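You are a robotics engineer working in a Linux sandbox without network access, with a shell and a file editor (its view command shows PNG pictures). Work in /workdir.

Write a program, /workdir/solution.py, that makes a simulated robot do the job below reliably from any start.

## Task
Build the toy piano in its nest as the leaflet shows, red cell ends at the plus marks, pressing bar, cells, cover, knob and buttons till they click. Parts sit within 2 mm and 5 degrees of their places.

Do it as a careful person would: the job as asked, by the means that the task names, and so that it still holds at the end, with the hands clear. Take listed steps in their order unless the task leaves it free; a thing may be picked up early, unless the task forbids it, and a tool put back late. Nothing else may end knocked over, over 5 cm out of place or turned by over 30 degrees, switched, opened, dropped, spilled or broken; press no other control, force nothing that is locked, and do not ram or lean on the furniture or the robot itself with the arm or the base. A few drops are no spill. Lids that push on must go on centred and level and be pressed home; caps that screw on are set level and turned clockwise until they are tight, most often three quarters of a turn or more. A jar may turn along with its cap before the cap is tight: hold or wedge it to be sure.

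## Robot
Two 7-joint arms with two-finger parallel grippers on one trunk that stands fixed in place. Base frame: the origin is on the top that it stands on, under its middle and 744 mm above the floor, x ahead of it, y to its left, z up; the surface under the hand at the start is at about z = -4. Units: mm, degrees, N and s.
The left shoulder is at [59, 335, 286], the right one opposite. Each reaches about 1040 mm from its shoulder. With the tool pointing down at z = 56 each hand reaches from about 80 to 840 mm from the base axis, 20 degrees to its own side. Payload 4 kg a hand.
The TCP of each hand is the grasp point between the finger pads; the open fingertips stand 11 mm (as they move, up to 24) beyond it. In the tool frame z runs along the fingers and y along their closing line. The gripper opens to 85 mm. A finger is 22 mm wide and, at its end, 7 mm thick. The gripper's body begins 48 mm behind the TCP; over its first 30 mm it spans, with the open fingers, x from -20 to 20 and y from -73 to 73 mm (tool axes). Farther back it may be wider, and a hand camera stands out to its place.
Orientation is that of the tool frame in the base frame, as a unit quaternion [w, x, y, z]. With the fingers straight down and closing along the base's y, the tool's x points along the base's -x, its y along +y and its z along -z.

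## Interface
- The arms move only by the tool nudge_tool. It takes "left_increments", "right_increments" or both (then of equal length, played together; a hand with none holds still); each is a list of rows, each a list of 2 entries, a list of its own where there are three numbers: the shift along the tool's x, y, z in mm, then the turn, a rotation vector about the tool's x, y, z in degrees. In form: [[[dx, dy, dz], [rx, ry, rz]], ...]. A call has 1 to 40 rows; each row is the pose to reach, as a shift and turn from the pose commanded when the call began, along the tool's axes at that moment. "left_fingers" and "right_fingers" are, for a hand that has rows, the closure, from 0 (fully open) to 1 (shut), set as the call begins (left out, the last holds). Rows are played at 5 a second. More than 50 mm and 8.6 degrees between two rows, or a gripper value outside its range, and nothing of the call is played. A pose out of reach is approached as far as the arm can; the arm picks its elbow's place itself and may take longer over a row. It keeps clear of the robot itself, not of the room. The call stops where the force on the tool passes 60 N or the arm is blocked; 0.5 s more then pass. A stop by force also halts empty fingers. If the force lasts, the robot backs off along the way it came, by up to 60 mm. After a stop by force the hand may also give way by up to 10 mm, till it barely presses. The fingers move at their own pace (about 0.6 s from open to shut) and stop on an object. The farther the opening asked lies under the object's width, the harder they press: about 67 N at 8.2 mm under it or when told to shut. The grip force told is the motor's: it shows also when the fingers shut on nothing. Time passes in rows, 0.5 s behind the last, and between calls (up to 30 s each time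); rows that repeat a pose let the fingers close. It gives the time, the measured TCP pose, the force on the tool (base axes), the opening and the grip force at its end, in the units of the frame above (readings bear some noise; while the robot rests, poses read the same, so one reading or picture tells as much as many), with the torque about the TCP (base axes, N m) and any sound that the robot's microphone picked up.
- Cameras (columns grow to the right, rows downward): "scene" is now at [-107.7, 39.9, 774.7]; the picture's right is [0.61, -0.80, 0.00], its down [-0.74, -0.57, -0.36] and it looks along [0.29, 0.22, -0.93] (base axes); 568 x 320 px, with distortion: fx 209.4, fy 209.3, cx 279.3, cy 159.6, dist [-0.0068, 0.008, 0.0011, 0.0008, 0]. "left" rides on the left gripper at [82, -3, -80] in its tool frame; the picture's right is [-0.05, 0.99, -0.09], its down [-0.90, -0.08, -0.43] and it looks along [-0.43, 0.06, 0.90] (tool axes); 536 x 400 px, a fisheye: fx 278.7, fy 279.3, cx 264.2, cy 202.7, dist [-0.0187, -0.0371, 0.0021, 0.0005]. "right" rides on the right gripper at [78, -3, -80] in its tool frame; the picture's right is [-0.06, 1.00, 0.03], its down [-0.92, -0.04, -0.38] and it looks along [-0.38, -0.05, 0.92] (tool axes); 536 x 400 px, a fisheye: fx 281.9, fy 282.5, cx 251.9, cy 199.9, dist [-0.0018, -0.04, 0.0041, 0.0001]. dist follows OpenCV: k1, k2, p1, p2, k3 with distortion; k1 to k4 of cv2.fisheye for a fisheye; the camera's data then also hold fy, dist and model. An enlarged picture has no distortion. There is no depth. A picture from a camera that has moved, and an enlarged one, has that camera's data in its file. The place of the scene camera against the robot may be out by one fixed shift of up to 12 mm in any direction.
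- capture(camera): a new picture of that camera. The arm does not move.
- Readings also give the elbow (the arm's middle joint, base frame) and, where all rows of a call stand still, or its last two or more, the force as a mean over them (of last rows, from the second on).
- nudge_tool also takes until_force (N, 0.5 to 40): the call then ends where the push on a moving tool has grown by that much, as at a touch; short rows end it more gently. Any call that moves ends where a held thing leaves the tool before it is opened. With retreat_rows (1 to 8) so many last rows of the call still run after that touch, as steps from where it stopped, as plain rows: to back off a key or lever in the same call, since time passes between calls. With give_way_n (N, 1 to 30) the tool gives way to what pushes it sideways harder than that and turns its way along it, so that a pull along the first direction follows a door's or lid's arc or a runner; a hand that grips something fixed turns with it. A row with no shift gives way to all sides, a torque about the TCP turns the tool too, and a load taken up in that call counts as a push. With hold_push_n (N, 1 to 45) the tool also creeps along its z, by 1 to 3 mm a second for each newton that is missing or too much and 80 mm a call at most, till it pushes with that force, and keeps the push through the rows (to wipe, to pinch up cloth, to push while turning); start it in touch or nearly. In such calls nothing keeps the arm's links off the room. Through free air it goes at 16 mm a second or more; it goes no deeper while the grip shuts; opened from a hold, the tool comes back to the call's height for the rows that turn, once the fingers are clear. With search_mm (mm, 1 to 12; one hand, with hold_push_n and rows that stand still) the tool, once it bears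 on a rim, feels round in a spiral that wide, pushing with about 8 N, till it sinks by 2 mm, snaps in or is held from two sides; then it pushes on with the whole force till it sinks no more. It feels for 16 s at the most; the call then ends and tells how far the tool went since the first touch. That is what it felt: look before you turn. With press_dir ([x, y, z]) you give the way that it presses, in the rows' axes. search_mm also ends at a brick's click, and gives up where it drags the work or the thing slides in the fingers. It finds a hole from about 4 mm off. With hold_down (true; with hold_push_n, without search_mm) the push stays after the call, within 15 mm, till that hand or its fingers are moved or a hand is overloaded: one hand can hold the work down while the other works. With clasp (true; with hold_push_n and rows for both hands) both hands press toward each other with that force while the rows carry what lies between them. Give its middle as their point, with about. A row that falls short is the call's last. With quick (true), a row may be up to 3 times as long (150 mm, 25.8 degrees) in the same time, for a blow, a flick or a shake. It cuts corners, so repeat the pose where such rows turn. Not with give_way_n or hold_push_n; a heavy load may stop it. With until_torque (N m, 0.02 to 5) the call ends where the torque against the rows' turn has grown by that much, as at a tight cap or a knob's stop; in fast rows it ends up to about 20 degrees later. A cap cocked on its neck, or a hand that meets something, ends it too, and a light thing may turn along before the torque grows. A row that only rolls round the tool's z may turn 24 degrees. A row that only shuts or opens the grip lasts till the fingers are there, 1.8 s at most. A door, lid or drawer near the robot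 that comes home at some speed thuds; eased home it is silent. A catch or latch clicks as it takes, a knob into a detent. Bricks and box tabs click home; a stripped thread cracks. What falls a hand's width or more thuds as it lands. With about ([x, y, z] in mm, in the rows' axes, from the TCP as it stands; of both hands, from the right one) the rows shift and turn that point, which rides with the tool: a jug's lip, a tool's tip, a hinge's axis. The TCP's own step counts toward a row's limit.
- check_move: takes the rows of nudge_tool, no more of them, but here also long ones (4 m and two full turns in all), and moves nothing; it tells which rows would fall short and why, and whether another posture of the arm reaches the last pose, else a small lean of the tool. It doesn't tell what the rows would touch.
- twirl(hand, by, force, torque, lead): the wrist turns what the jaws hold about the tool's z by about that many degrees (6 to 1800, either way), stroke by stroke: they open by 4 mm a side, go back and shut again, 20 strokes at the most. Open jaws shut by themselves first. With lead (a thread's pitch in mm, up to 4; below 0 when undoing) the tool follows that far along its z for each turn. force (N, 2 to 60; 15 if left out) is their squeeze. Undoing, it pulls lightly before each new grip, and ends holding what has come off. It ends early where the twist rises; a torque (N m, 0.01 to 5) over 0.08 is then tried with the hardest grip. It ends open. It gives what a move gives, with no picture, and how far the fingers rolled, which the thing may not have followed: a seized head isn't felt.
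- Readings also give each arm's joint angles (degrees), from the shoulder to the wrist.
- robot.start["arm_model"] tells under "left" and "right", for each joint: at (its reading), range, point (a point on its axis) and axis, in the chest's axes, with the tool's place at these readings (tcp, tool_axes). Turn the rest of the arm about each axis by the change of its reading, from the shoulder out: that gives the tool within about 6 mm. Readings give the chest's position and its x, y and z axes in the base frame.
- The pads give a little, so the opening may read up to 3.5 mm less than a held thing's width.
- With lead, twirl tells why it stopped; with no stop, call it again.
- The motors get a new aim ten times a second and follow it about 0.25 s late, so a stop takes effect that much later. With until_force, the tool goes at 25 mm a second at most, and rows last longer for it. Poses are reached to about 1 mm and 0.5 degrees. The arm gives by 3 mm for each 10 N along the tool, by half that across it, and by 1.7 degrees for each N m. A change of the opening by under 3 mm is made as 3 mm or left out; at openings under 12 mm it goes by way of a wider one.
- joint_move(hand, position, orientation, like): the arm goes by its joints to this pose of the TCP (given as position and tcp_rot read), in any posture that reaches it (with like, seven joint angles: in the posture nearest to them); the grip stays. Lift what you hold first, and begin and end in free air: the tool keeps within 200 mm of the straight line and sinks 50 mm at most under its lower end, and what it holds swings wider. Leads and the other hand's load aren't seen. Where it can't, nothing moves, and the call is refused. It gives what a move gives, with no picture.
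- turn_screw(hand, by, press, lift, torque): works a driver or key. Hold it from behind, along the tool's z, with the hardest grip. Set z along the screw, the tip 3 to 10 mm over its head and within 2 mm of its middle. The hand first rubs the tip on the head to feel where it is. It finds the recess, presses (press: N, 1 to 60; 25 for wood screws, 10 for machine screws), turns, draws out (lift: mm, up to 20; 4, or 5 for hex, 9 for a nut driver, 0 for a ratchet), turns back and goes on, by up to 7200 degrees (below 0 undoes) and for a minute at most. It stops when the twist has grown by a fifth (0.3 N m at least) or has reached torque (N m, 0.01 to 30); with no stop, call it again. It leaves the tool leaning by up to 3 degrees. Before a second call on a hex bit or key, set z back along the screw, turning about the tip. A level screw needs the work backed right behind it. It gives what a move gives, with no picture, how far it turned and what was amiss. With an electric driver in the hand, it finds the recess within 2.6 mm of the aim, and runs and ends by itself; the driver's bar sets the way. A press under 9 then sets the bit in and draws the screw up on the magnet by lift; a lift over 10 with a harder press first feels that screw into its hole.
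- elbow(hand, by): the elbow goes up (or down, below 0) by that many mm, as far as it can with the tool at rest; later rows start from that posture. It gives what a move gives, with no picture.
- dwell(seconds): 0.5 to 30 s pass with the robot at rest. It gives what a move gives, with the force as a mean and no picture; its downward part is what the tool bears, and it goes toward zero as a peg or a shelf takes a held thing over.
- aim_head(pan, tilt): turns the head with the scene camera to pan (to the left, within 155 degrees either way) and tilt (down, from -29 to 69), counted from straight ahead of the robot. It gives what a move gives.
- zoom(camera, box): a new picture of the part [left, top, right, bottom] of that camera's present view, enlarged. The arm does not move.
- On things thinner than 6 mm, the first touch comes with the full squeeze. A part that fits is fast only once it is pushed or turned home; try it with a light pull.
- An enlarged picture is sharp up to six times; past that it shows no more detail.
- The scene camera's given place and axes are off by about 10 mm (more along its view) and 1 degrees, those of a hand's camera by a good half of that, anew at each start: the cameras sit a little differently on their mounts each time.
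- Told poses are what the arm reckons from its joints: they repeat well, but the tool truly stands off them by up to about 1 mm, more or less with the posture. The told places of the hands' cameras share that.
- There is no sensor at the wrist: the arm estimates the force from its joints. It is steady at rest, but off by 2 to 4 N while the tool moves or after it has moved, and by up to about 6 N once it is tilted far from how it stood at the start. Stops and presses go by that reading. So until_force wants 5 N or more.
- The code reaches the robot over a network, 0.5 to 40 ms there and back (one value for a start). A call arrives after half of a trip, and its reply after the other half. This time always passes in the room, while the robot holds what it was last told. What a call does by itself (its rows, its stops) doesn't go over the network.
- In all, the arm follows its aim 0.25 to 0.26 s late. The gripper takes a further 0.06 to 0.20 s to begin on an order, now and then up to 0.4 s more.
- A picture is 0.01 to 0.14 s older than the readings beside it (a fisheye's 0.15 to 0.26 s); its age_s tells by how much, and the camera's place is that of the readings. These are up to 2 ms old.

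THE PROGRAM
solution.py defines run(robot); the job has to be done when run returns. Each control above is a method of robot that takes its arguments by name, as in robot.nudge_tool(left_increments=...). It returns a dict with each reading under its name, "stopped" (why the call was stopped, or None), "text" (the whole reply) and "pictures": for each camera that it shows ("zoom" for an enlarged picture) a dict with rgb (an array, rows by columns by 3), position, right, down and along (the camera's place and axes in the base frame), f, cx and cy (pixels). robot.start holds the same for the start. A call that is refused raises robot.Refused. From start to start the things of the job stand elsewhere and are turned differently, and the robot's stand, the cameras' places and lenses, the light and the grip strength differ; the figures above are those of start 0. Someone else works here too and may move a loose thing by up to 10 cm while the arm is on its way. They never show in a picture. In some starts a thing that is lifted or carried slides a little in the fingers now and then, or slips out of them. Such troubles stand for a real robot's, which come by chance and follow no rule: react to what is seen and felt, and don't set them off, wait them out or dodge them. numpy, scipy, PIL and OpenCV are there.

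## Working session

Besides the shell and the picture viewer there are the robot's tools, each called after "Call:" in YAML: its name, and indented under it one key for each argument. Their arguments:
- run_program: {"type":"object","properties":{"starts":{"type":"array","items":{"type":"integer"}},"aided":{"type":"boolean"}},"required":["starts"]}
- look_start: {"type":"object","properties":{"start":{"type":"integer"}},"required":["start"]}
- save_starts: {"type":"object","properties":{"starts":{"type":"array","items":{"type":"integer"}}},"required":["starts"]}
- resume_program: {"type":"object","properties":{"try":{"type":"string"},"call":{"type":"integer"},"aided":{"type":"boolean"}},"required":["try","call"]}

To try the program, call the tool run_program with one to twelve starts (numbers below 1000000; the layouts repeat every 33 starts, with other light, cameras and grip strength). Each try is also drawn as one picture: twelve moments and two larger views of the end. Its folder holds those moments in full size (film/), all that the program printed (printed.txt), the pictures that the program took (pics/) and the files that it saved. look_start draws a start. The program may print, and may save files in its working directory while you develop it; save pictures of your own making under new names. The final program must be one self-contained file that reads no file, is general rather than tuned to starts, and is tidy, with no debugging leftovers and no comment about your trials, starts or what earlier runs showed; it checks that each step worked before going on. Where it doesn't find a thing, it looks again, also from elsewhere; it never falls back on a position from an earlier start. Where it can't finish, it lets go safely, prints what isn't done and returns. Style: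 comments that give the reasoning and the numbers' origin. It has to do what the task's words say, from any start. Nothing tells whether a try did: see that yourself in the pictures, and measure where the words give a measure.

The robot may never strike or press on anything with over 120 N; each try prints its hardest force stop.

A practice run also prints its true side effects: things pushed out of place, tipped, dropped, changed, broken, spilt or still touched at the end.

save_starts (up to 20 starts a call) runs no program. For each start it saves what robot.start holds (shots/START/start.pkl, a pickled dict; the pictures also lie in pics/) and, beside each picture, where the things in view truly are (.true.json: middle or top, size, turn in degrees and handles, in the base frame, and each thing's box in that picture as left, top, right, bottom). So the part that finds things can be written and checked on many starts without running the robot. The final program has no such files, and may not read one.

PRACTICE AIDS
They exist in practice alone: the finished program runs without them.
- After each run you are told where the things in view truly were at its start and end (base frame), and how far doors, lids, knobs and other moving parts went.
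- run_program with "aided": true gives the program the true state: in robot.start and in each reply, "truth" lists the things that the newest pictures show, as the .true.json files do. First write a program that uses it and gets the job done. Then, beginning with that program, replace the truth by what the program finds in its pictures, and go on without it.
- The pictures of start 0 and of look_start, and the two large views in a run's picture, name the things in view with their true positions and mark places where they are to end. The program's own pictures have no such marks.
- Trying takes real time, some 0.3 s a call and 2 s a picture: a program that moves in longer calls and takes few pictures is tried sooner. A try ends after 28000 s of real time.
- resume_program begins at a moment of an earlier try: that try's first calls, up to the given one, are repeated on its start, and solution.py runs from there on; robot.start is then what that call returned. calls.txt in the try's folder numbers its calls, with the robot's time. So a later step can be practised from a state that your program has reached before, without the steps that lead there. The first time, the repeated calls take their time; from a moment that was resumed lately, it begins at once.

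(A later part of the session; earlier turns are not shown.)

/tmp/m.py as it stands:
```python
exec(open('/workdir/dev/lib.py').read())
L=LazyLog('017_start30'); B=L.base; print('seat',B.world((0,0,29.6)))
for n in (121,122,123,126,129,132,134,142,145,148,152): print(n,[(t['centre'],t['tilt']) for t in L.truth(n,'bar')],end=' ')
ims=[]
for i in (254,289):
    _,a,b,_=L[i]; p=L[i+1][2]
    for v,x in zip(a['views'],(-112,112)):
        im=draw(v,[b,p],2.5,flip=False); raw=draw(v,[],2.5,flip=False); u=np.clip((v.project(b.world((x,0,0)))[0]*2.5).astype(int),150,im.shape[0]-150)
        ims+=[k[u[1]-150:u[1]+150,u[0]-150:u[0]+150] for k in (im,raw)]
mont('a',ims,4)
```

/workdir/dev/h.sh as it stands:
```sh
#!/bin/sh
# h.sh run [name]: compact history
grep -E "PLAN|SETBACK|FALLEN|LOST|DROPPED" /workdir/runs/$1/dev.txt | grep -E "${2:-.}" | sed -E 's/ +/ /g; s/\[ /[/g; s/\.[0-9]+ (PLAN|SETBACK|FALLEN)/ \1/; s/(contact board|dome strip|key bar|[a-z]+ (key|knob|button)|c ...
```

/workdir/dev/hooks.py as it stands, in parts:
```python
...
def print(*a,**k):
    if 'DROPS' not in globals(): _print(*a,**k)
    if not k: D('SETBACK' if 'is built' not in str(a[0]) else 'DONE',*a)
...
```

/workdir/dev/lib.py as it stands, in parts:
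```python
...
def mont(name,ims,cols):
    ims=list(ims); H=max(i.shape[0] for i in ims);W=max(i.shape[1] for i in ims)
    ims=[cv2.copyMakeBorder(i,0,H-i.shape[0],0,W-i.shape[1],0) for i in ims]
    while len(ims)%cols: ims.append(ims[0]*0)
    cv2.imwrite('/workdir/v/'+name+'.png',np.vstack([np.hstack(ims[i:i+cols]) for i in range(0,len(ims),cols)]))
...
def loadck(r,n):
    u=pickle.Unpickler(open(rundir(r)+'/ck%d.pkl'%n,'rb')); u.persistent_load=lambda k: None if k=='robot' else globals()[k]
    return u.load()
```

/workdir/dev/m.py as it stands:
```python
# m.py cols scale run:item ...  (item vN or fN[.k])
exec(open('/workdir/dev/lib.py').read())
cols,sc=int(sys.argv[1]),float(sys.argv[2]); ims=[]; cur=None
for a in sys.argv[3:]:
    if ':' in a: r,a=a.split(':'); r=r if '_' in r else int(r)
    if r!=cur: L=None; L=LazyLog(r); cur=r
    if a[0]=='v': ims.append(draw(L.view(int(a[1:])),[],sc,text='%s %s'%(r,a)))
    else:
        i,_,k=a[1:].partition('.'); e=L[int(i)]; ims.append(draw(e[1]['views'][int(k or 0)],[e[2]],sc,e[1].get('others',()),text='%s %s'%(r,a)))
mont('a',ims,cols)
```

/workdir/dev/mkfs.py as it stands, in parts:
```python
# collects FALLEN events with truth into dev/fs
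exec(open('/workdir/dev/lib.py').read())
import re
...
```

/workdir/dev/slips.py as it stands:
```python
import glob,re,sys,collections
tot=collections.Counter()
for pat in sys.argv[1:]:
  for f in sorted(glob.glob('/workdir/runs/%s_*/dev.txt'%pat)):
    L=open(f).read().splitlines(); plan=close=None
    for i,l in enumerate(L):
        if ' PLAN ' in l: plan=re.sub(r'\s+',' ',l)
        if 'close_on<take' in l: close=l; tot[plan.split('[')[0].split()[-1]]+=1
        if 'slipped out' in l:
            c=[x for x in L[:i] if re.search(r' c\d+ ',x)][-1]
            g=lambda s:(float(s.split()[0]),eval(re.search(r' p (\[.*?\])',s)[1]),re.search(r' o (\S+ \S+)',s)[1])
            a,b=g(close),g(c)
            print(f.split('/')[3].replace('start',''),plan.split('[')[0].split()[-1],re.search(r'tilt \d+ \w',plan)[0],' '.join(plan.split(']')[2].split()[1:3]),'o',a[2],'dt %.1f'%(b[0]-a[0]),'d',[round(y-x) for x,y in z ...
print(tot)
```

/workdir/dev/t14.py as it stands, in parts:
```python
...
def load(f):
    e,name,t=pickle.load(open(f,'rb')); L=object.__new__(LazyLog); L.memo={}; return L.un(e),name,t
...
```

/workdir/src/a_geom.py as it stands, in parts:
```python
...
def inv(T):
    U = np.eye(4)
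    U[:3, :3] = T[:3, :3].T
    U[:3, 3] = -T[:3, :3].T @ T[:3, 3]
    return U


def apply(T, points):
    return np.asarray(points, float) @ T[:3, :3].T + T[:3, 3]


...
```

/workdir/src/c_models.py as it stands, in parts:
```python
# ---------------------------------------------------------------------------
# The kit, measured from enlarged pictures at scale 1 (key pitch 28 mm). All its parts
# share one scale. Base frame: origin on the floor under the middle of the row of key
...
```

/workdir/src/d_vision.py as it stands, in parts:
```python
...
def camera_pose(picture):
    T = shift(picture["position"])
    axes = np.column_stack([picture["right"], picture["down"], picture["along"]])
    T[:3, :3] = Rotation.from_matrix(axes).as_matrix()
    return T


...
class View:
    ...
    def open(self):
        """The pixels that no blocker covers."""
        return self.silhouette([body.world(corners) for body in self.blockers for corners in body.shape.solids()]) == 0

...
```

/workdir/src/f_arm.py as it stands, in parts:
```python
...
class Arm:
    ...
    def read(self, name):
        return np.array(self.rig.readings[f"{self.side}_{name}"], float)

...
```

Call:
run_program:
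  starts: [211,212,213,214,215,216,217,218,219,220,221]
  aided: true

```text
start 211: the program ran to its end; ended at 1489 s after 795 calls; force stops 0; side effects: none; picture: runs/037_start211/film.png
truly, at the start (base frame, mm): contact board middle [456.0, 446.0, 13.0], turned -91.0 degrees; dome strip middle [511.0, 440.0, 14.0], turned -98.0 degrees; red piano key middle [354.0, 868.0, 9.0], turned -107.0 degrees; orange piano key middle [634.0, 708.0, 5.0], turned 11.0 degrees; yellow piano key middle [507.0, 812.0, 9.0], turned 26.0 degrees; green piano key middle [362.0, 689.0, 9.0], turned 56.0 degrees; teal piano key middle [176.0, 702.0, 5.0], turned 141.0 degrees; blue piano key middle [320.0, 799.0, 9.0], turned -94.0 degrees; purple piano key middle [484.0, 952.0, 5.0], turned 110.0 degrees; pink piano key middle [473.0, 665.0, 9.0], turned -88.0 degrees; large speaker middle [472.0, 168.0, 11.0], turned 32.0 degrees; key bar middle [544.0, 439.0, 16.0], turned 80.0 degrees; dry cell middle [392.0, 174.0, 11.0], turned -38.0 degrees; dry cell middle [369.0, 140.0, 15.0], turned -106.0 degrees; dry cell middle [371.0, 20.0, 11.0], turned -14.0 degrees; piano cover middle [84.0, 164.0, 21.0], turned -163.0 degrees
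truly, at the end (base frame, mm): contact board middle [273.0, 472.0, 12.0], turned 82.0 degrees; dome strip middle [273.0, 472.0, 17.0], turned 82.0 degrees; red piano key middle [312.0, 562.0, 28.0], turned -98.0 degrees; orange piano key middle [308.0, 536.0, 28.0], turned -98.0 degrees; yellow piano key middle [305.0, 509.0, 28.0], turned -98.0 degrees; green piano key middle [301.0, 482.0, 28.0], turned -98.0 degrees; teal piano key middle [297.0, 455.0, 28.0], turned -98.0 degrees; blue piano key middle [294.0, 428.0, 28.0], turned -98.0 degrees; purple piano key middle [290.0, 401.0, 28.0], turned -98.0 degrees; pink piano key middle [287.0, 374.0, 28.0], turned -97.0 degrees; large speaker middle [391.0, 550.0, 15.0], turned -96.0 degrees; key bar middle [342.0, 463.0, 38.0], turned -98.0 degrees; dry cell middle [386.0, 492.0, 20.0], turned -98.0 degrees; dry cell middle [379.0, 440.0, 20.0], turned -98.0 degrees; dry cell middle [372.0, 388.0, 20.0], turned -98.0 degrees; piano cover middle [361.0, 460.0, 47.0], turned -98.0 degrees
dome strip: it slipped out of the fingers
cover: the left hand has no free way
cover: the left hand has no free way
cover: the left hand has no free way
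cover: the left hand has no free way
cover: the left hand has no free way
cover: there is no free spot to set it down
cover: there is no free spot to set it down
cover: there is no free spot to set it down
cover: the left hand has no free way
The piano is built.

start 212: the program ran to its end; ended at 1194 s after 677 calls; force stops 0; side effects: none; picture: runs/037_start212/film.png
truly, at the start (base frame, mm): contact board middle [434.0, 30.0, 12.0], turned 85.0 degrees; dome strip middle [484.0, 24.0, 13.0], turned -91.0 degrees; red piano key middle [425.0, 419.0, 8.0], turned -80.0 degrees; orange piano key middle [412.0, 463.0, 8.0], turned -102.0 degrees; yellow piano key middle [287.0, 344.0, 8.0], turned 76.0 degrees; green piano key middle [280.0, 477.0, 8.0], turned 99.0 degrees; teal piano key middle [287.0, 417.0, 8.0], turned -88.0 degrees; blue piano key middle [86.0, 189.0, 4.0], turned -45.0 degrees; purple piano key middle [327.0, 280.0, 8.0], turned -95.0 degrees; pink piano key middle [593.0, 304.0, 4.0], turned -133.0 degrees; large speaker middle [547.0, -240.0, 4.0], turned 63.0 degrees; key bar middle [549.0, 19.0, 10.0], turned 93.0 degrees; dry cell middle [417.0, -177.0, 10.0], turned 58.0 degrees; dry cell middle [346.0, -321.0, 10.0], turned 177.0 degrees; dry cell middle [376.0, -403.0, 9.0], turned 65.0 degrees; piano cover middle [226.0, -234.0, 20.0], turned 81.0 degrees
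truly, at the end (base frame, mm): contact board middle [252.0, 52.0, 11.0], turned 87.0 degrees; dome strip middle [252.0, 53.0, 16.0], turned 87.0 degrees; red piano key middle [284.0, 146.0, 27.0], turned -92.0 degrees; orange piano key middle [282.0, 119.0, 27.0], turned -94.0 degrees; yellow piano key middle [281.0, 92.0, 27.0], turned -93.0 degrees; green piano key middle [280.0, 65.0, 27.0], turned -93.0 degrees; teal piano key middle [278.0, 38.0, 27.0], turned -93.0 degrees; blue piano key middle [277.0, 11.0, 27.0], turned -93.0 degrees; purple piano key middle [276.0, -17.0, 27.0], turned -93.0 degrees; pink piano key middle [274.0, -44.0, 27.0], turned -93.0 degrees; large speaker middle [364.0, 140.0, 14.0], turned -30.0 degrees; key bar middle [322.0, 49.0, 37.0], turned -93.0 degrees; dry cell middle [363.0, 82.0, 19.0], turned -93.0 degrees; dry cell middle [360.0, 30.0, 19.0], turned -92.0 degrees; dry cell middle [358.0, -22.0, 19.0], turned -93.0 degrees; piano cover middle [341.0, 48.0, 46.0], turned -93.0 degrees
pink key: it does not lie as it was seen
The piano is built.

start 213: the program ran to its end; ended at 1097 s after 635 calls; force stops 0; side effects: none; picture: runs/037_start213/film.png
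truly, at the start (base frame, mm): contact board middle [474.0, 182.0, 11.0], turned 82.0 degrees; dome strip middle [525.0, 175.0, 12.0], turned -98.0 degrees; red piano key middle [195.0, 359.0, 3.0], turned -161.0 degrees; orange piano key middle [393.0, 614.0, 7.0], turned -98.0 degrees; yellow piano key middle [357.0, 547.0, 7.0], turned -97.0 degrees; green piano key middle [479.0, 403.0, 7.0], turned 50.0 degrees; teal piano key middle [491.0, 557.0, 7.0], turned -131.0 degrees; blue piano key middle [447.0, 502.0, 7.0], turned 93.0 degrees; purple piano key middle [416.0, 736.0, 3.0], turned 98.0 degrees; pink piano key middle [247.0, 733.0, 3.0], turned 110.0 degrees; large speaker middle [499.0, -348.0, 3.0], turned 139.0 degrees; key bar middle [583.0, 159.0, 14.0], turned 78.0 degrees; dry cell middle [469.0, -2.0, 10.0], turned -130.0 degrees; dry cell middle [405.0, -135.0, 10.0], turned -117.0 degrees; dry cell middle [354.0, -250.0, 8.0], turned -111.0 degrees; piano cover middle [197.0, -79.0, 20.0], turned -96.0 degrees
truly, at the end (base frame, mm): contact board middle [283.0, 208.0, 10.0], turned 82.0 degrees; dome strip middle [283.0, 209.0, 17.0], turned -98.0 degrees; red piano key middle [326.0, 304.0, 28.0], turned -98.0 degrees; orange piano key middle [321.0, 276.0, 28.0], turned -98.0 degrees; yellow piano key middle [317.0, 247.0, 28.0], turned -98.0 degrees; green piano key middle [314.0, 218.0, 28.0], turned -97.0 degrees; teal piano key middle [310.0, 190.0, 28.0], turned -98.0 degrees; blue piano key middle [305.0, 161.0, 28.0], turned -98.0 degrees; purple piano key middle [302.0, 133.0, 28.0], turned -98.0 degrees; pink piano key middle [298.0, 104.0, 28.0], turned -98.0 degrees; large speaker middle [409.0, 291.0, 14.0], turned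 161.0 degrees; key bar middle [357.0, 198.0, 38.0], turned 82.0 degrees; dry cell middle [389.0, 119.0, 19.0], turned -98.0 degrees; dry cell middle [404.0, 229.0, 19.0], turned -98.0 degrees; dry cell middle [396.0, 174.0, 19.0], turned -98.0 degrees; piano cover middle [377.0, 195.0, 47.0], turned -98.0 degrees
The piano is built.

start 214: the program ran to its end; ended at 1575 s after 829 calls; force stops 0; side effects: none; picture: runs/037_start214/film.png
truly, at the start (base frame, mm): contact board middle [336.0, 426.0, 9.0], turned -85.0 degrees; dome strip middle [381.0, 431.0, 10.0], turned -79.0 degrees; red piano key middle [124.0, 644.0, 5.0], turned -62.0 degrees; orange piano key middle [191.0, 797.0, 5.0], turned 56.0 degrees; yellow piano key middle [427.0, 805.0, 1.0], turned 6.0 degrees; green piano key middle [237.0, 715.0, 5.0], turned 122.0 degrees; teal piano key middle [55.0, 808.0, 5.0], turned -89.0 degrees; blue piano key middle [175.0, 905.0, 5.0], turned -55.0 degrees; purple piano key middle [115.0, 693.0, 5.0], turned -71.0 degrees; pink piano key middle [66.0, 733.0, 5.0], turned 119.0 degrees; large speaker middle [445.0, 10.0, 5.0], turned 54.0 degrees; key bar middle [426.0, 440.0, 12.0], turned -79.0 degrees; dry cell middle [252.0, 228.0, 2.0], turned 82.0 degrees; dry cell middle [274.0, 110.0, 2.0], turned -73.0 degrees; dry cell middle [395.0, 48.0, 11.0], turned -73.0 degrees; piano cover middle [139.0, 81.0, 17.0], turned -74.0 degrees
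truly, at the end (base frame, mm): contact board middle [153.0, 383.0, 8.0], turned -77.0 degrees; dome strip middle [153.0, 383.0, 13.0], turned -77.0 degrees; red piano key middle [159.0, 479.0, 24.0], turned -77.0 degrees; orange piano key middle [164.0, 453.0, 24.0], turned -77.0 degrees; yellow piano key middle [170.0, 427.0, 24.0], turned -77.0 degrees; green piano key middle [176.0, 401.0, 24.0], turned -77.0 degrees; teal piano key middle [182.0, 376.0, 24.0], turned -77.0 degrees; blue piano key middle [188.0, 350.0, 24.0], turned -77.0 degrees; purple piano key middle [194.0, 324.0, 24.0], turned -77.0 degrees; pink piano key middle [200.0, 298.0, 24.0], turned -77.0 degrees; large speaker middle [236.0, 495.0, 11.0], turned -115.0 degrees; key bar middle [220.0, 398.0, 34.0], turned 103.0 degrees; dry cell middle [273.0, 340.0, 16.0], turned -77.0 degrees; dry cell middle [262.0, 390.0, 16.0], turned -77.0 degrees; dry cell middle [251.0, 440.0, 16.0], turned -77.0 degrees; piano cover middle [239.0, 402.0, 42.0], turned -77.0 degrees
purple key: it does not lie as it was seen
purple key: it is not where it was thought to be
yellow button: it does not click
The piano is built.

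start 215: the program ran to its end; ended at 1036 s after 332 calls; force stops 0; side effects: piano strip was dropped, not set down; picture: runs/037_start215/film.png
truly, at the start (base frame, mm): contact board middle [436.0, -183.0, 9.0], turned 96.0 degrees; dome strip middle [488.0, -171.0, 10.0], turned -80.0 degrees; red piano key middle [380.0, 160.0, 5.0], turned -84.0 degrees; orange piano key middle [216.0, 179.0, 5.0], turned 12.0 degrees; yellow piano key middle [559.0, 137.0, 1.0], turned -162.0 degrees; green piano key middle [421.0, 58.0, 5.0], turned -171.0 degrees; teal piano key middle [344.0, 237.0, 5.0], turned -77.0 degrees; blue piano key middle [294.0, 309.0, 1.0], turned 116.0 degrees; purple piano key middle [232.0, 18.0, 5.0], turned 99.0 degrees; pink piano key middle [238.0, 72.0, 5.0], turned 91.0 degrees; large speaker middle [685.0, -473.0, 1.0], turned -34.0 degrees; key bar middle [536.0, -172.0, 12.0], turned -89.0 degrees; dry cell middle [485.0, -350.0, 8.0], turned -100.0 degrees; dry cell middle [487.0, -470.0, 8.0], turned -92.0 degrees; dry cell middle [469.0, -542.0, 8.0], turned 98.0 degrees; piano cover middle [285.0, -498.0, 18.0], turned -80.0 degrees
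truly, at the end (base frame, mm): contact board middle [248.0, -192.0, 8.0], turned -80.0 degrees; dome strip middle [262.0, -183.0, 13.0], turned 99.0 degrees; red piano key middle [380.0, 160.0, 5.0], turned -84.0 degrees; orange piano key middle [216.0, 179.0, 5.0], turned 12.0 degrees; yellow piano key middle [559.0, 137.0, 1.0], turned -162.0 degrees; green piano key middle [421.0, 58.0, 5.0], turned -171.0 degrees; teal piano key middle [344.0, 237.0, 5.0], turned -77.0 degrees; blue piano key middle [294.0, 309.0, 1.0], turned 116.0 degrees; purple piano key middle [232.0, 18.0, 5.0], turned 99.0 degrees; pink piano key middle [238.0, 72.0, 5.0], turned 91.0 degrees; large speaker middle [685.0, -473.0, 1.0], turned -34.0 degrees; key bar middle [536.0, -172.0, 12.0], turned -89.0 degrees; dry cell middle [485.0, -350.0, 8.0], turned -100.0 degrees; dry cell middle [487.0, -470.0, 8.0], turned -92.0 degrees; dry cell middle [469.0, -542.0, 8.0], turned 98.0 degrees; piano cover middle [285.0, -498.0, 18.0], turned -80.0 degrees
dome strip: it slipped out of the fingers
dome strip: the fingers met something beside it
dome strip: the fingers met something beside it
dome strip: the fingers met something beside it
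dome strip: the fingers met something beside it
dome strip: the fingers met something beside it
dome strip: the fingers met something beside it
dome strip: the fingers met something beside it
dome strip: the fingers met something beside it
dome strip: the fingers met something beside it
dome strip: the fingers met something beside it
dome strip: the fingers met something beside it
dome strip: the fingers met something beside it
dome strip: the fingers met something beside it
dome strip: the fingers met something beside it
dome strip: the fingers met something beside it
Stopped, as the dome strip could not be fitted. Not fitted: dome strip, red key, orange key, yellow key, green key, teal key, blue key, purple key, pink key, key bar, speaker, cell 1, cell 2, cell 3, cover, purple knob, red button, yellow button, green button.

start 216: the program ran to its end; ended at 1002 s after 597 calls; force stops 0; side effects: none; picture: runs/037_start216/film.png
truly, at the start (base frame, mm): contact board middle [502.0, 357.0, 9.0], turned 77.0 degrees; dome strip middle [551.0, 344.0, 10.0], turned -104.0 degrees; red piano key middle [742.0, 579.0, 2.0], turned 164.0 degrees; orange piano key middle [158.0, 423.0, 2.0], turned -43.0 degrees; yellow piano key middle [357.0, 692.0, 6.0], turned 168.0 degrees; green piano key middle [529.0, 586.0, 6.0], turned 90.0 degrees; teal piano key middle [510.0, 674.0, 6.0], turned -129.0 degrees; blue piano key middle [254.0, 705.0, 2.0], turned 144.0 degrees; purple piano key middle [544.0, 755.0, 6.0], turned 101.0 degrees; pink piano key middle [422.0, 776.0, 6.0], turned 102.0 degrees; large speaker middle [539.0, 83.0, 1.0], turned 57.0 degrees; key bar middle [592.0, 315.0, 12.0], turned 72.0 degrees; dry cell middle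 [360.0, 107.0, 11.0], turned 76.0 degrees; dry cell middle [372.0, 62.0, 8.0], turned -10.0 degrees; dry cell middle [321.0, -52.0, 11.0], turned 76.0 degrees; piano cover middle [187.0, 100.0, 17.0], turned 59.0 degrees
truly, at the end (base frame, mm): contact board middle [320.0, 402.0, 8.0], turned -104.0 degrees; dome strip middle [320.0, 402.0, 13.0], turned 76.0 degrees; red piano key middle [368.0, 484.0, 24.0], turned -104.0 degrees; orange piano key middle [361.0, 459.0, 24.0], turned -105.0 degrees; yellow piano key middle [355.0, 433.0, 24.0], turned -104.0 degrees; green piano key middle [348.0, 408.0, 24.0], turned -104.0 degrees; teal piano key middle [342.0, 383.0, 24.0], turned -104.0 degrees; blue piano key middle [336.0, 358.0, 24.0], turned -105.0 degrees; purple piano key middle [330.0, 332.0, 24.0], turned -104.0 degrees; pink piano key middle [323.0, 307.0, 24.0], turned -104.0 degrees; large speaker middle [443.0, 464.0, 12.0], turned -15.0 degrees; key bar middle [385.0, 386.0, 33.0], turned 76.0 degrees; dry cell middle [430.0, 409.0, 16.0], turned -104.0 degrees; dry cell middle [418.0, 360.0, 16.0], turned -104.0 degrees; dry cell middle [406.0, 311.0, 16.0], turned -104.0 degrees; piano cover middle [403.0, 381.0, 42.0], turned -104.0 degrees
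The piano is built.

start 217: the program ran to its end; ended at 1098 s after 644 calls; force stops 0; side effects: none; picture: runs/037_start217/film.png
truly, at the start (base frame, mm): contact board middle [461.0, 250.0, 12.0], turned 94.0 degrees; dome strip middle [508.0, 246.0, 13.0], turned -93.0 degrees; red piano key middle [334.0, 659.0, 8.0], turned -89.0 degrees; orange piano key middle [410.0, 741.0, 4.0], turned -114.0 degrees; yellow piano key middle [431.0, 528.0, 8.0], turned 29.0 degrees; green piano key middle [416.0, 446.0, 8.0], turned 75.0 degrees; teal piano key middle [636.0, 621.0, 4.0], turned -116.0 degrees; blue piano key middle [473.0, 616.0, 8.0], turned 22.0 degrees; purple piano key middle [331.0, 584.0, 8.0], turned -109.0 degrees; pink piano key middle [301.0, 520.0, 8.0], turned -112.0 degrees; large speaker middle [413.0, -164.0, 10.0], turned -173.0 degrees; key bar middle [556.0, 254.0, 15.0], turned 85.0 degrees; dry cell middle [324.0, -38.0, 5.0], turned -126.0 degrees; dry cell middle [407.0, -54.0, 10.0], turned -167.0 degrees; dry cell middle [332.0, -208.0, 5.0], turned -40.0 degrees; piano cover middle [206.0, -19.0, 20.0], turned -81.0 degrees
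truly, at the end (base frame, mm): contact board middle [279.0, 274.0, 11.0], turned 85.0 degrees; dome strip middle [280.0, 275.0, 16.0], turned -95.0 degrees; red piano key middle [315.0, 365.0, 27.0], turned -95.0 degrees; orange piano key middle [312.0, 338.0, 27.0], turned -95.0 degrees; yellow piano key middle [309.0, 312.0, 27.0], turned -95.0 degrees; green piano key middle [307.0, 285.0, 27.0], turned -95.0 degrees; teal piano key middle [305.0, 259.0, 27.0], turned -95.0 degrees; blue piano key middle [302.0, 232.0, 27.0], turned -95.0 degrees; purple piano key middle [300.0, 206.0, 27.0], turned -96.0 degrees; pink piano key middle [297.0, 179.0, 27.0], turned -95.0 degrees; large speaker middle [393.0, 356.0, 14.0], turned 152.0 degrees; key bar middle [348.0, 268.0, 37.0], turned -95.0 degrees; dry cell middle [390.0, 299.0, 19.0], turned -96.0 degrees; dry cell middle [385.0, 247.0, 19.0], turned -96.0 degrees; dry cell middle [380.0, 196.0, 19.0], turned -95.0 degrees; piano cover middle [367.0, 266.0, 45.0], turned -95.0 degrees
The piano is built.

start 218: the program ran to its end; ended at 1181 s after 658 calls; force stops 0; side effects: none; picture: runs/037_start218/film.png
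truly, at the start (base frame, mm): contact board middle [536.0, 343.0, 12.0], turned 74.0 degrees; dome strip middle [581.0, 335.0, 14.0], turned -103.0 degrees; red piano key middle [478.0, 746.0, 9.0], turned 18.0 degrees; orange piano key middle [606.0, 656.0, 9.0], turned -89.0 degrees; yellow piano key middle [541.0, 554.0, 9.0], turned 59.0 degrees; green piano key middle [413.0, 633.0, 9.0], turned 115.0 degrees; teal piano key middle [564.0, 826.0, 5.0], turned -103.0 degrees; blue piano key middle [267.0, 713.0, 5.0], turned 10.0 degrees; purple piano key middle [724.0, 592.0, 5.0], turned 85.0 degrees; pink piano key middle [421.0, 576.0, 9.0], turned 78.0 degrees; large speaker middle [605.0, 31.0, 5.0], turned 39.0 degrees; key bar middle [627.0, 333.0, 16.0], turned -102.0 degrees; dry cell middle [349.0, 134.0, 6.0], turned 74.0 degrees; dry cell middle [418.0, 44.0, 16.0], turned 77.0 degrees; dry cell middle [333.0, -116.0, 5.0], turned -39.0 degrees; piano cover middle [235.0, 75.0, 23.0], turned -92.0 degrees
truly, at the end (base frame, mm): contact board middle [342.0, 391.0, 12.0], turned 76.0 degrees; dome strip middle [342.0, 391.0, 19.0], turned 76.0 degrees; red piano key middle [394.0, 484.0, 30.0], turned -103.0 degrees; orange piano key middle [388.0, 456.0, 30.0], turned -104.0 degrees; yellow piano key middle [381.0, 427.0, 30.0], turned -104.0 degrees; green piano key middle [374.0, 399.0, 30.0], turned -103.0 degrees; teal piano key middle [367.0, 370.0, 30.0], turned -104.0 degrees; blue piano key middle [361.0, 342.0, 30.0], turned -104.0 degrees; purple piano key middle [354.0, 313.0, 30.0], turned -104.0 degrees; pink piano key middle [347.0, 285.0, 30.0], turned -104.0 degrees; large speaker middle [479.0, 462.0, 16.0], turned 147.0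 degrees; key bar middle [415.0, 374.0, 41.0], turned 77.0 degrees; dry cell middle [453.0, 345.0, 21.0], turned -103.0 degrees; dry cell middle [466.0, 400.0, 21.0], turned -104.0 degrees; piano cover middle [436.0, 369.0, 50.0], turned -103.0 degrees; volume knob middle [421.0, 271.0, 57.0], turned 130.0 degrees
yellow button: it slipped out of the fingers
yellow button: it is not where it was thought to be
The piano is built.

start 219: the program ran to its end; ended at 1370 s after 750 calls; force stops 0; side effects: none; picture: runs/037_start219/film.png
truly, at the start (base frame, mm): contact board middle [461.0, 130.0, 7.0], turned 81.0 degrees; dome strip middle [512.0, 128.0, 8.0], turned -96.0 degrees; red piano key middle [644.0, 442.0, 0.0], turned -170.0 degrees; orange piano key middle [359.0, 474.0, 3.0], turned -5.0 degrees; yellow piano key middle [594.0, 638.0, 0.0], turned -56.0 degrees; green piano key middle [533.0, 516.0, 3.0], turned 59.0 degrees; teal piano key middle [359.0, 346.0, 3.0], turned -111.0 degrees; blue piano key middle [691.0, 349.0, 0.0], turned -105.0 degrees; purple piano key middle [482.0, 375.0, 3.0], turned 104.0 degrees; pink piano key middle [189.0, 438.0, 0.0], turned -34.0 degrees; large speaker middle [427.0, -249.0, 5.0], turned 4.0 degrees; key bar middle [563.0, 105.0, 10.0], turned 88.0 degrees; dry cell middle [303.0, -71.0, 0.0], turned -94.0 degrees; dry cell middle [381.0, -187.0, 10.0], turned -100.0 degrees; dry cell middle [324.0, -380.0, 0.0], turned 145.0 degrees; piano cover middle [162.0, -142.0, 17.0], turned -100.0 degrees
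truly, at the end (base frame, mm): contact board middle [276.0, 145.0, 7.0], turned 83.0 degrees; dome strip middle [276.0, 145.0, 13.0], turned -97.0 degrees; red piano key middle [317.0, 241.0, 24.0], turned -96.0 degrees; orange piano key middle [313.0, 213.0, 24.0], turned -96.0 degrees; yellow piano key middle [310.0, 184.0, 24.0], turned -96.0 degrees; green piano key middle [306.0, 156.0, 24.0], turned -97.0 degrees; teal piano key middle [302.0, 127.0, 24.0], turned -97.0 degrees; blue piano key middle [299.0, 99.0, 24.0], turned -97.0 degrees; purple piano key middle [295.0, 71.0, 24.0], turned -97.0 degrees; pink piano key middle [292.0, 42.0, 24.0], turned -96.0 degrees; key bar middle [349.0, 137.0, 34.0], turned -97.0 degrees; dry cell middle [382.0, 58.0, 15.0], turned -97.0 degrees; dry cell middle [389.0, 113.0, 15.0], turned -97.0 degrees; piano cover middle [370.0, 134.0, 43.0], turned -97.0 degrees; volume knob middle [366.0, 38.0, 51.0], turned -165.0 degrees; red tune button middle [341.0, 179.0, 51.0], turned 87.0 degrees
orange key: it does not lie as it was seen
blue key: no hand can get at it
blue key: no hand can get at it
purple key: it slipped out of the fingers
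purple key: it is not where it was thought to be
The piano is built.

start 220: the program ran to its end; ended at 1004 s after 489 calls; force stops 0; side effects: none; picture: runs/037_start220/film.png
truly, at the start (base frame, mm): contact board middle [445.0, -68.0, 6.0], turned 88.0 degrees; dome strip middle [497.0, -67.0, 8.0], turned -91.0 degrees; red piano key middle [596.0, 240.0, -1.0], turned 64.0 degrees; orange piano key middle [473.0, 254.0, 3.0], turned 177.0 degrees; yellow piano key middle [340.0, 163.0, 3.0], turned -77.0 degrees; green piano key middle [295.0, 261.0, 3.0], turned 84.0 degrees; teal piano key middle [307.0, 323.0, 3.0], turned 91.0 degrees; blue piano key middle [422.0, 363.0, 3.0], turned -44.0 degrees; purple piano key middle [106.0, 142.0, -1.0], turned 27.0 degrees; pink piano key middle [398.0, 450.0, -1.0], turned 123.0 degrees; large speaker middle [643.0, -499.0, -2.0], turned 45.0 degrees; key bar middle [549.0, -68.0, 9.0], turned 80.0 degrees; dry cell middle [401.0, -288.0, 5.0], turned -176.0 degrees; dry cell middle [362.0, -367.0, 5.0], turned -164.0 degrees; dry cell middle [304.0, -430.0, -1.0], turned -16.0 degrees; piano cover middle [177.0, -373.0, 15.0], turned -93.0 degrees
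truly, at the end (base frame, mm): contact board middle [255.0, -62.0, 5.0], turned -91.0 degrees; dome strip middle [254.0, -62.0, 11.0], turned 89.0 degrees; red piano key middle [284.0, 36.0, 22.0], turned -91.0 degrees; orange piano key middle [284.0, 7.0, 22.0], turned -92.0 degrees; yellow piano key middle [283.0, -20.0, 22.0], turned -92.0 degrees; green piano key middle [283.0, -48.0, 22.0], turned -92.0 degrees; teal piano key middle [282.0, -77.0, 22.0], turned -92.0 degrees; blue piano key middle [282.0, -105.0, 22.0], turned -91.0 degrees; purple piano key middle [281.0, -133.0, 22.0], turned -91.0 degrees; pink piano key middle [281.0, -161.0, 22.0], turned -91.0 degrees; large speaker middle [672.0, -593.0, -2.0], turned 47.0 degrees; key bar middle [327.0, -64.0, 32.0], turned 89.0 degrees; dry cell middle [401.0, -288.0, 5.0], turned -176.0 degrees; dry cell middle [362.0, -367.0, 5.0], turned -164.0 degrees; dry cell middle [304.0, -430.0, -1.0], turned -16.0 degrees; piano cover middle [177.0, -373.0, 15.0], turned -93.0 degrees
dome strip: it slipped out of the fingers
dome strip: the fingers met something beside it
speaker: it does not lie as it was seen
speaker: it is not where it was thought to be
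speaker: no hand can get at it
speaker: no hand can get at it
speaker: no hand can get at it
speaker: no hand can get at it
speaker: no hand can get at it
speaker: no hand can get at it
speaker: no hand can get at it
speaker: no hand can get at it
speaker: no hand can get at it
speaker: no hand can get at it
speaker: no hand can get at it
speaker: no hand can get at it
speaker: no hand can get at it
speaker: no hand can get at it
Stopped, as the speaker could not be fitted. Not fitted: speaker, cell 1, cell 2, cell 3, cover, purple knob, red button, yellow button, green button.

start 221: the program ran to its end; ended at 1230 s after 672 calls; force stops 0; side effects: none; picture: runs/037_start221/film.png
truly, at the start (base frame, mm): contact board middle [406.0, 284.0, 12.0], turned -94.0 degrees; dome strip middle [461.0, 289.0, 14.0], turned -86.0 degrees; red piano key middle [163.0, 602.0, 8.0], turned 82.0 degrees; orange piano key middle [128.0, 197.0, 4.0], turned -153.0 degrees; yellow piano key middle [308.0, 667.0, 8.0], turned -86.0 degrees; green piano key middle [323.0, 546.0, 8.0], turned -31.0 degrees; teal piano key middle [163.0, 491.0, 8.0], turned -96.0 degrees; blue piano key middle [143.0, 684.0, 8.0], turned -101.0 degrees; purple piano key middle [305.0, 617.0, 8.0], turned 96.0 degrees; pink piano key middle [436.0, 579.0, 4.0], turned 19.0 degrees; large speaker middle [535.0, 13.0, 4.0], turned 68.0 degrees; key bar middle [509.0, 274.0, 15.0], turned 100.0 degrees; dry cell middle [381.0, 126.0, 5.0], turned 177.0 degrees; dry cell middle [411.0, -60.0, 11.0], turned -135.0 degrees; dry cell middle [313.0, -70.0, 5.0], turned -122.0 degrees; piano cover middle [165.0, -74.0, 21.0], turned -77.0 degrees
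truly, at the end (base frame, mm): contact board middle [218.0, 273.0, 11.0], turned -86.0 degrees; dome strip middle [218.0, 273.0, 17.0], turned -86.0 degrees; red piano key middle [238.0, 373.0, 28.0], turned -87.0 degrees; orange piano key middle [240.0, 345.0, 28.0], turned -86.0 degrees; yellow piano key middle [243.0, 317.0, 28.0], turned -86.0 degrees; green piano key middle [244.0, 289.0, 28.0], turned -86.0 degrees; teal piano key middle [246.0, 260.0, 28.0], turned -86.0 degrees; blue piano key middle [248.0, 233.0, 28.0], turned -86.0 degrees; purple piano key middle [250.0, 205.0, 28.0], turned -86.0 degrees; pink piano key middle [252.0, 176.0, 28.0], turned -86.0 degrees; large speaker middle [322.0, 377.0, 15.0], turned 118.0 degrees; key bar middle [290.0, 278.0, 38.0], turned 94.0 degrees; dry cell middle [336.0, 208.0, 20.0], turned -86.0 degrees; dry cell middle [328.0, 317.0, 19.0], turned -86.0 degrees; dry cell middle [332.0, 262.0, 20.0], turned -86.0 degrees; piano cover middle [310.0, 279.0, 47.0], turned -86.0 degrees
orange key: it does not lie as it was seen
The piano is built.
```

```bash
cd /workdir && W=150 N=17 dev/h.sh 037_start215; grep -E "PARTS" runs/037_start215/dev.txt | sed 's/.*\] \[/[/'; python3 dev/slips.py 037 | grep -v Counter; V=$(grep FALLEN runs/037_start215/dev.txt | head -1 | sed -E 's/.*\[([0-9]+), [0-9]+, [0-9]+\] sc.*/\1/'); U=$(grep -B6 "speaker: no hand" runs/037_start220/dev.txt | grep " view " | head -1 | awk '{print $3}'); K=$(grep -B8 "blue key: no hand" runs/037_start219/dev.txt | grep " view " | head -1 | awk '{print $3}'); python3 dev/m.py 3 0.8 215:v$V v$((V-1)) v$((V+1)) 220:v$U v$((U-1)) 219:v$K
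```

```text
 P tilt 0 left Grip [14 0] 22 0 0 30 P tilt 0 left Grip [0 0] 16 0 0 0 ! it slipped out of the fingers 
259 F #227 v34 0.61 [262 -182 14] up [0.04 0.06 1. ] [([263, -184, 21], 3)] P tilt 4 left Grip [0 0] 16 0 13 52 ! bump 
302 F #369 v38 0.59 [263 -182 15] up [0.04 0.04 1. ] [([263, -184, 21], 3)] P tilt 4 left Pinch [28 0. 1.4] 16 90 20 76 ! bump 
346 F #511 v42 0.60 [262 -181 15 ] up [0.04 0.04 1. ] [([262, -183, 21], 2)] P tilt 3 left Pinch [-42 0. 1.4] 16 90 0 69 ! bump 
388 F #653 v46 0.61 [262 -182 15] up [0.04 0.13 0.99] [([263, -184, 21], 6)] P tilt 8 left Pinch [42 0. 1.4] 16 90 20 136 ! bump 
431 F #795 v50 0.60 [263 -182 15] up [0.04 0.12 0.99] [([264, -183, 21], 6)] P tilt 7 left Pinch [-28 0. 1.4] 16 90 20 161 ! bump 
474 F #937 v54 0.63 [263 -182 14] up [0.05 0.12 0.99] [([264, -184, 21], 6)] P tilt 7 right Grip [0 0] 16 0 13 257 ! bump 
542 F #1079 v58 0.58 [263 -183 14] up [0.05 0.11 0.99] [([264, -184, 21], 6)] P tilt 7 right Pinch [14 0. 1.4] 16 -90 0 221 ! bump 
584 F #1221 v62 0.57 [263 -183 15] up [0.05 0.11 0.99] [([264, -184, 21], 6)] P tilt 7 right Pinch [-14 0. 1.4] 16 90 0 329 ! bump 
644 F #1363 v66 0.59 [263 -182 15] up [0.04 0.11 0.99] [([264, -183, 21], 6)] P tilt 7 right Pinch [42 0. 1.4] 16 90 20 350 ! bump 
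704 F #1505 v70 0.57 [263 -182 15] up [0.04 0.11 0.99] [([264, -183, 21], 6)] P tilt 7 right Grip [0 0] 16 0 20 438 ! bump 
762 F #1647 v74 0.59 [263 -183 15 ] up [0.05 0.12 0.99] [([263, -184, 21], 6)] P tilt 7 right Pinch [-42 0. 1.4] 16 -90 20 386 ! bump 
807 F #1789 v78 0.59 [262 -183 15] up [0.05 0.12 0.99] [([263, -184, 21], 6)] P tilt 7 left Pinch [14 0. 1.4] 16 -90 0 394 ! bump 
875 F #1931 v82 0.57 [263 -182 15] up [0.04 0.12 0.99] [([264, -183, 21], 6)] P tilt 7 right Pinch [-28 0. 1.4] 16 -90 0 459 ! bump 
932 F #2073 v86 0.58 [263 -182 14] up [0.04 0.12 0.99] [([264, -183, 21], 6)] P tilt 7 right Pinch [28 0. 1.4] 16 -90 0 460 ! bump 
976 F #2215 v90 0.77 [262 -182 11] up [0. 0.34 0.94] [([262, -183, 13], 19)] P tilt 20 left Grip [0 0] 16 0 0 527 ! bump ! Stopped, as the could not b

[0.0, 0.0, 0.0] 1.0167643613009156 [ 321.27 -179.91    5.47] -80.63024749543241
037_211 strip tilt 0 l 0 13 o 15.2 18.2 dt 3.6 d [-57, 30, 114] fly<travel<insert
037_215 strip tilt 0 l 0 0 o 16.3 13.8 dt 8.2 d [-240, -19, 104] fly<travel<insert
037_218 button tilt 1 l 0 20 o 18.7 50.9 dt 3.6 d [-18, 66, 94] fly<travel<insert
037_219 key tilt 2 l 270 0 o 7.9 49.2 dt 7.1 d [-112, -270, 60] fly<travel<insert
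037_220 strip tilt 0 l 0 13 o 16.1 28.5 dt 15.1 d [-242, 12, 40] move<insert<advance
```

View /workdir/v/a.png

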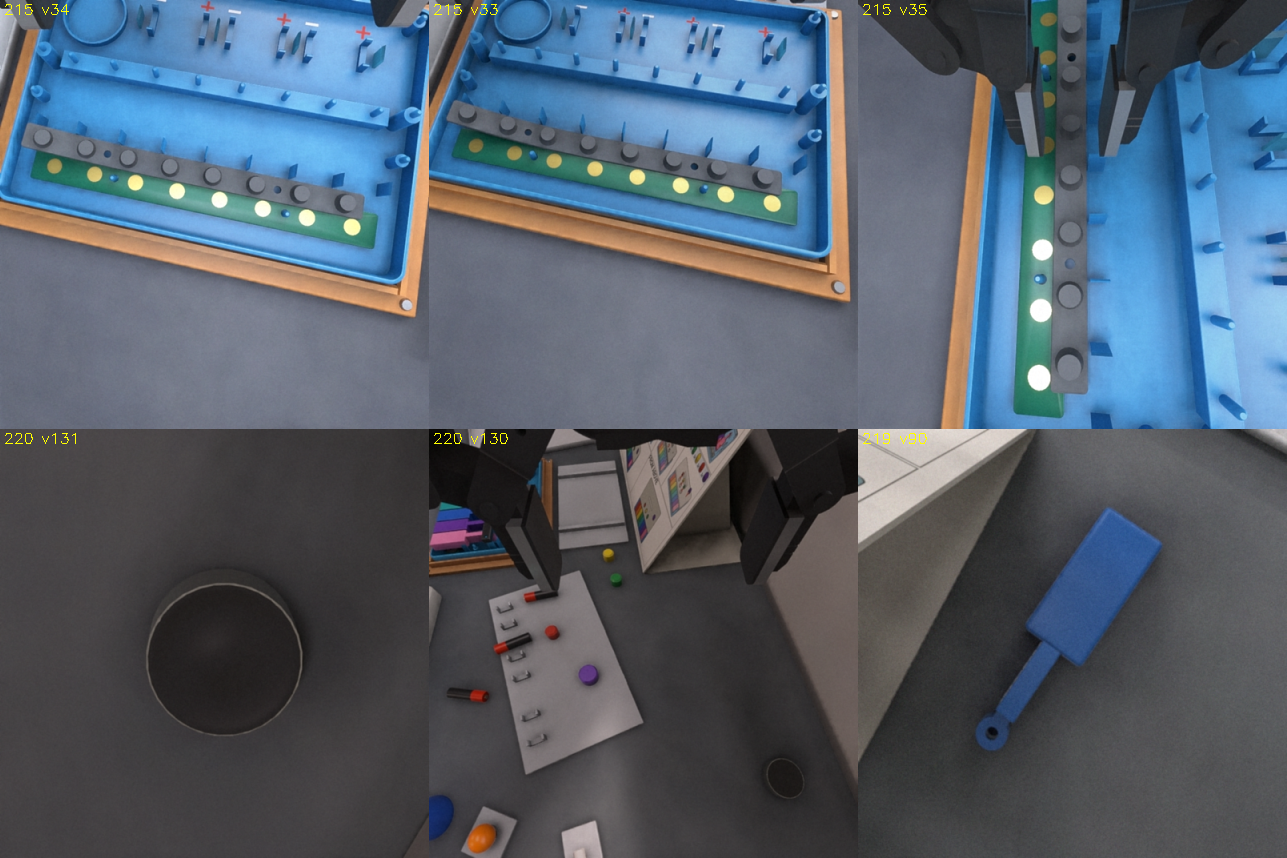

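```bash
cd /workdir && grep -B1 "met something beside" runs/037_start215/dev.txt | grep " c[0-9]" | sed -E 's/.* p (\[[^]]*\]) F (\[[^]]*\]).*/\1 \2/' | head -6; grep -n "fin" src/c_models.py | head; cat > /tmp/t.py <<'EOF'
exec(open('/workdir/dev/lib.py').read())
ims=[]
seen={}
for d in sorted(glob.glob('/workdir/runs/0[1-3]*_start*')):
    cks=sorted(int(os.path.basename(f)[2:-4]) for f in glob.glob(d+'/ck*.pkl'))
    if cks and d[14:17]>='016': seen[int(d.split('start')[1])%33]=(os.path.basename(d),cks[0])
for s in sorted(seen):
    try: F=loadck(*seen[s]).room.leaflet
    except Exception as e: print(s,e); continue
    p=pickle.load(open('/workdir/shots/%d/start.pkl'%(s%33),'rb'))['pictures']['scene']
    C=camera_pose(p)
    x,y=np.meshgrid(np.arange(350,900,4.),np.arange(250,-600,-4.))
    q=apply(inv(C)@F,np.dstack([x,y,0*x]).reshape(-1,3)); uv=(q[:,:2]/q[:,2:]*p['f']+(p['cx'],p['cy'])).reshape(*x.shape,2).astype(np.float32)
    im=cv2.remap(p['rgb'][:,:,::-1],uv[...,0],uv[...,1],cv2.INTER_LINEAR); im=np.uint8(np.clip(im*1.2,0,255))
    im[::6,int((660-350)/4)]=(0,0,255); cv2.putText(im,str(s),(3,12),0,0.4,(0,0,255)); ims.append(im)
mont('a',ims,9)
EOF
python3 /tmp/t.py
```

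```text
[264.5, -180.7, 48.5] [-3.2, 1.9, 0.6]
[264.0, -145.9, 43.9] [1.9, 0.9, -1.2]
[277.5, -223.6, 47.8] [0.1, -0.5, 3.5]
[259.7, -133.5, 52.1] [-1.6, 1.7, 1.2]
[270.9, -203.8, 46.9] [-3.3, -0.4, 1.4]
[266.8, -180.1, 49.3] [-0.9, 0.9, 2.9]
195:def fingertip(opening):
203:    tip = fingertip(opening)
```

View /workdir/v/a.png

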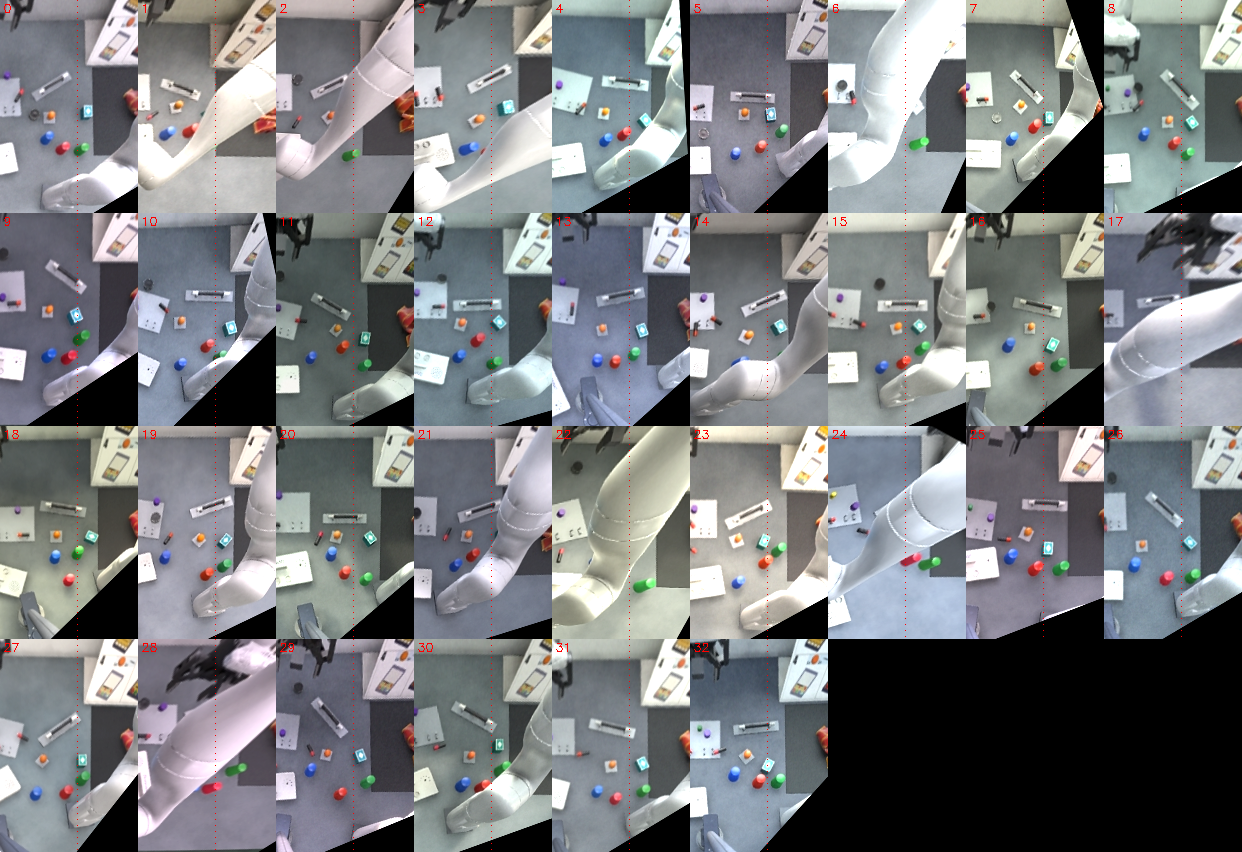

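```bash
cd /workdir && grep -n "\-45\|-49\|-41" src/c_models.py | head -5; sed -n '/def hides/,/return hidden/p' src/b_shape.py | head -40; sed -n '/^def fingertip/,/^$/p' src/c_models.py; sed -n '/^def gripper_shape/,/return s/p' src/c_models.py
```

```text
29:        blade(x, -45, 0.6, 4, 19.7)
106:    s.box((-4.05, -41, 0), (4.05, -9, 13.75), 0.45)
166:    s.box((-45, 5, -3), (45, 13.6, 24), edges=False)
221:    s.box((-38, -45, -95), (38, 45, -75), edges=False)
    def hides(self, points, eye, margin=-0.15):
        """Whether the solids, grown by the margin, lie between the points and the eye."""
        ray = eye - points
        ray[np.abs(ray) < 1e-9] = 1e-9
        hidden = np.zeros(len(points), bool)
        least, most = np.vstack([points, eye]).min(0) - margin, np.vstack([points, eye]).max(0) + margin
        for lo, hi in self.boxes:
            if (lo > most).any() or (hi < least).any():
                continue
            a, b = (lo - margin - points) / ray, (hi + margin - points) / ray
            hidden |= np.maximum(np.minimum(a, b).max(1), 0) < np.minimum(np.maximum(a, b).min(1), 1)
        for foot, r, length, axis in self.drums:
            rest = [k for k in range(3) if k != axis]
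            if (foot - r > most)[rest].any() or (foot + r < least)[rest].any():
                continue
            p, d = (points - foot)[:, rest], ray[:, rest]
            dd = np.sum(d * d, axis=1)
            middle = -np.sum(p * d, axis=1) / dd
            half = np.sqrt(np.maximum(middle ** 2 - (np.sum(p * p, axis=1) - (r + margin) ** 2) / dd, 0))
            a = (foot[axis] - margin - points[:, axis]) / ray[:, axis]
            b = (foot[axis] + length + margin - points[:, axis]) / ray[:, axis]
            enter = np.maximum(np.maximum(np.minimum(a, b), middle - half), 0)
            hidden |= enter < np.minimum(np.minimum(np.maximum(a, b), middle + half), 1)
        return hidden
def fingertip(opening):
    """How far the tips stand beyond the TCP: the pads swing on links 57.5 mm long."""
    return np.sqrt(57.49 ** 2 - (opening / 2 - 5.6) ** 2) - 33.0

def gripper_shape(opening):
    """The pads (22 x 37.3 x 6.6 mm) with their edges, and rough solids for the rest, in the tool frame."""
    s = Shape(0.8)
    tip = fingertip(opening)
    for g in (-1, 1):
        def slab(half_x, y0, y1, z0, z1):
            a, b = sorted(g * (opening / 2 + y) for y in (y0, y1))
            s.box((-half_x, a, tip - z1), (half_x, b, tip - z0), edges=False)

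        slab(10.9, 0, 6.6, 0, 37.3)
        slab(8, 6.6, 13.2, 7.5, 45)
        slab(19, 1.5, 17, 40, 100)
        slab(14, 10, 42, 40, 100)
        face, seam, back = (g * (opening / 2 + y) for y in (0, 1.57, 6.6))
        for x, y, n1, n2 in ((10.9, face, X, -g * Y), (10.9, seam, X, X), (10.9, back, X, g * Y),
                             (-10.9, face, -X, -g * Y)):
            s.line((x, y, tip - 37.3), (x, y, tip - 4), n1, n2)
        s.line((-7, face, tip), (7, face, tip), Z, -g * Y, step=0.5)
        s.line((-10.9, face, tip - 37.3), (10.9, face, tip - 37.3), -Z, -g * Y)
        s.line((10.9, face, tip - 37.3), (10.9, back, tip - 37.3), -Z, X, step=0.5)
    s.box((-20, -32, -100), (20, 32, -55), edges=False)
    s.box((-38, -45, -95), (38, 45, -75), edges=False)
    return s
```

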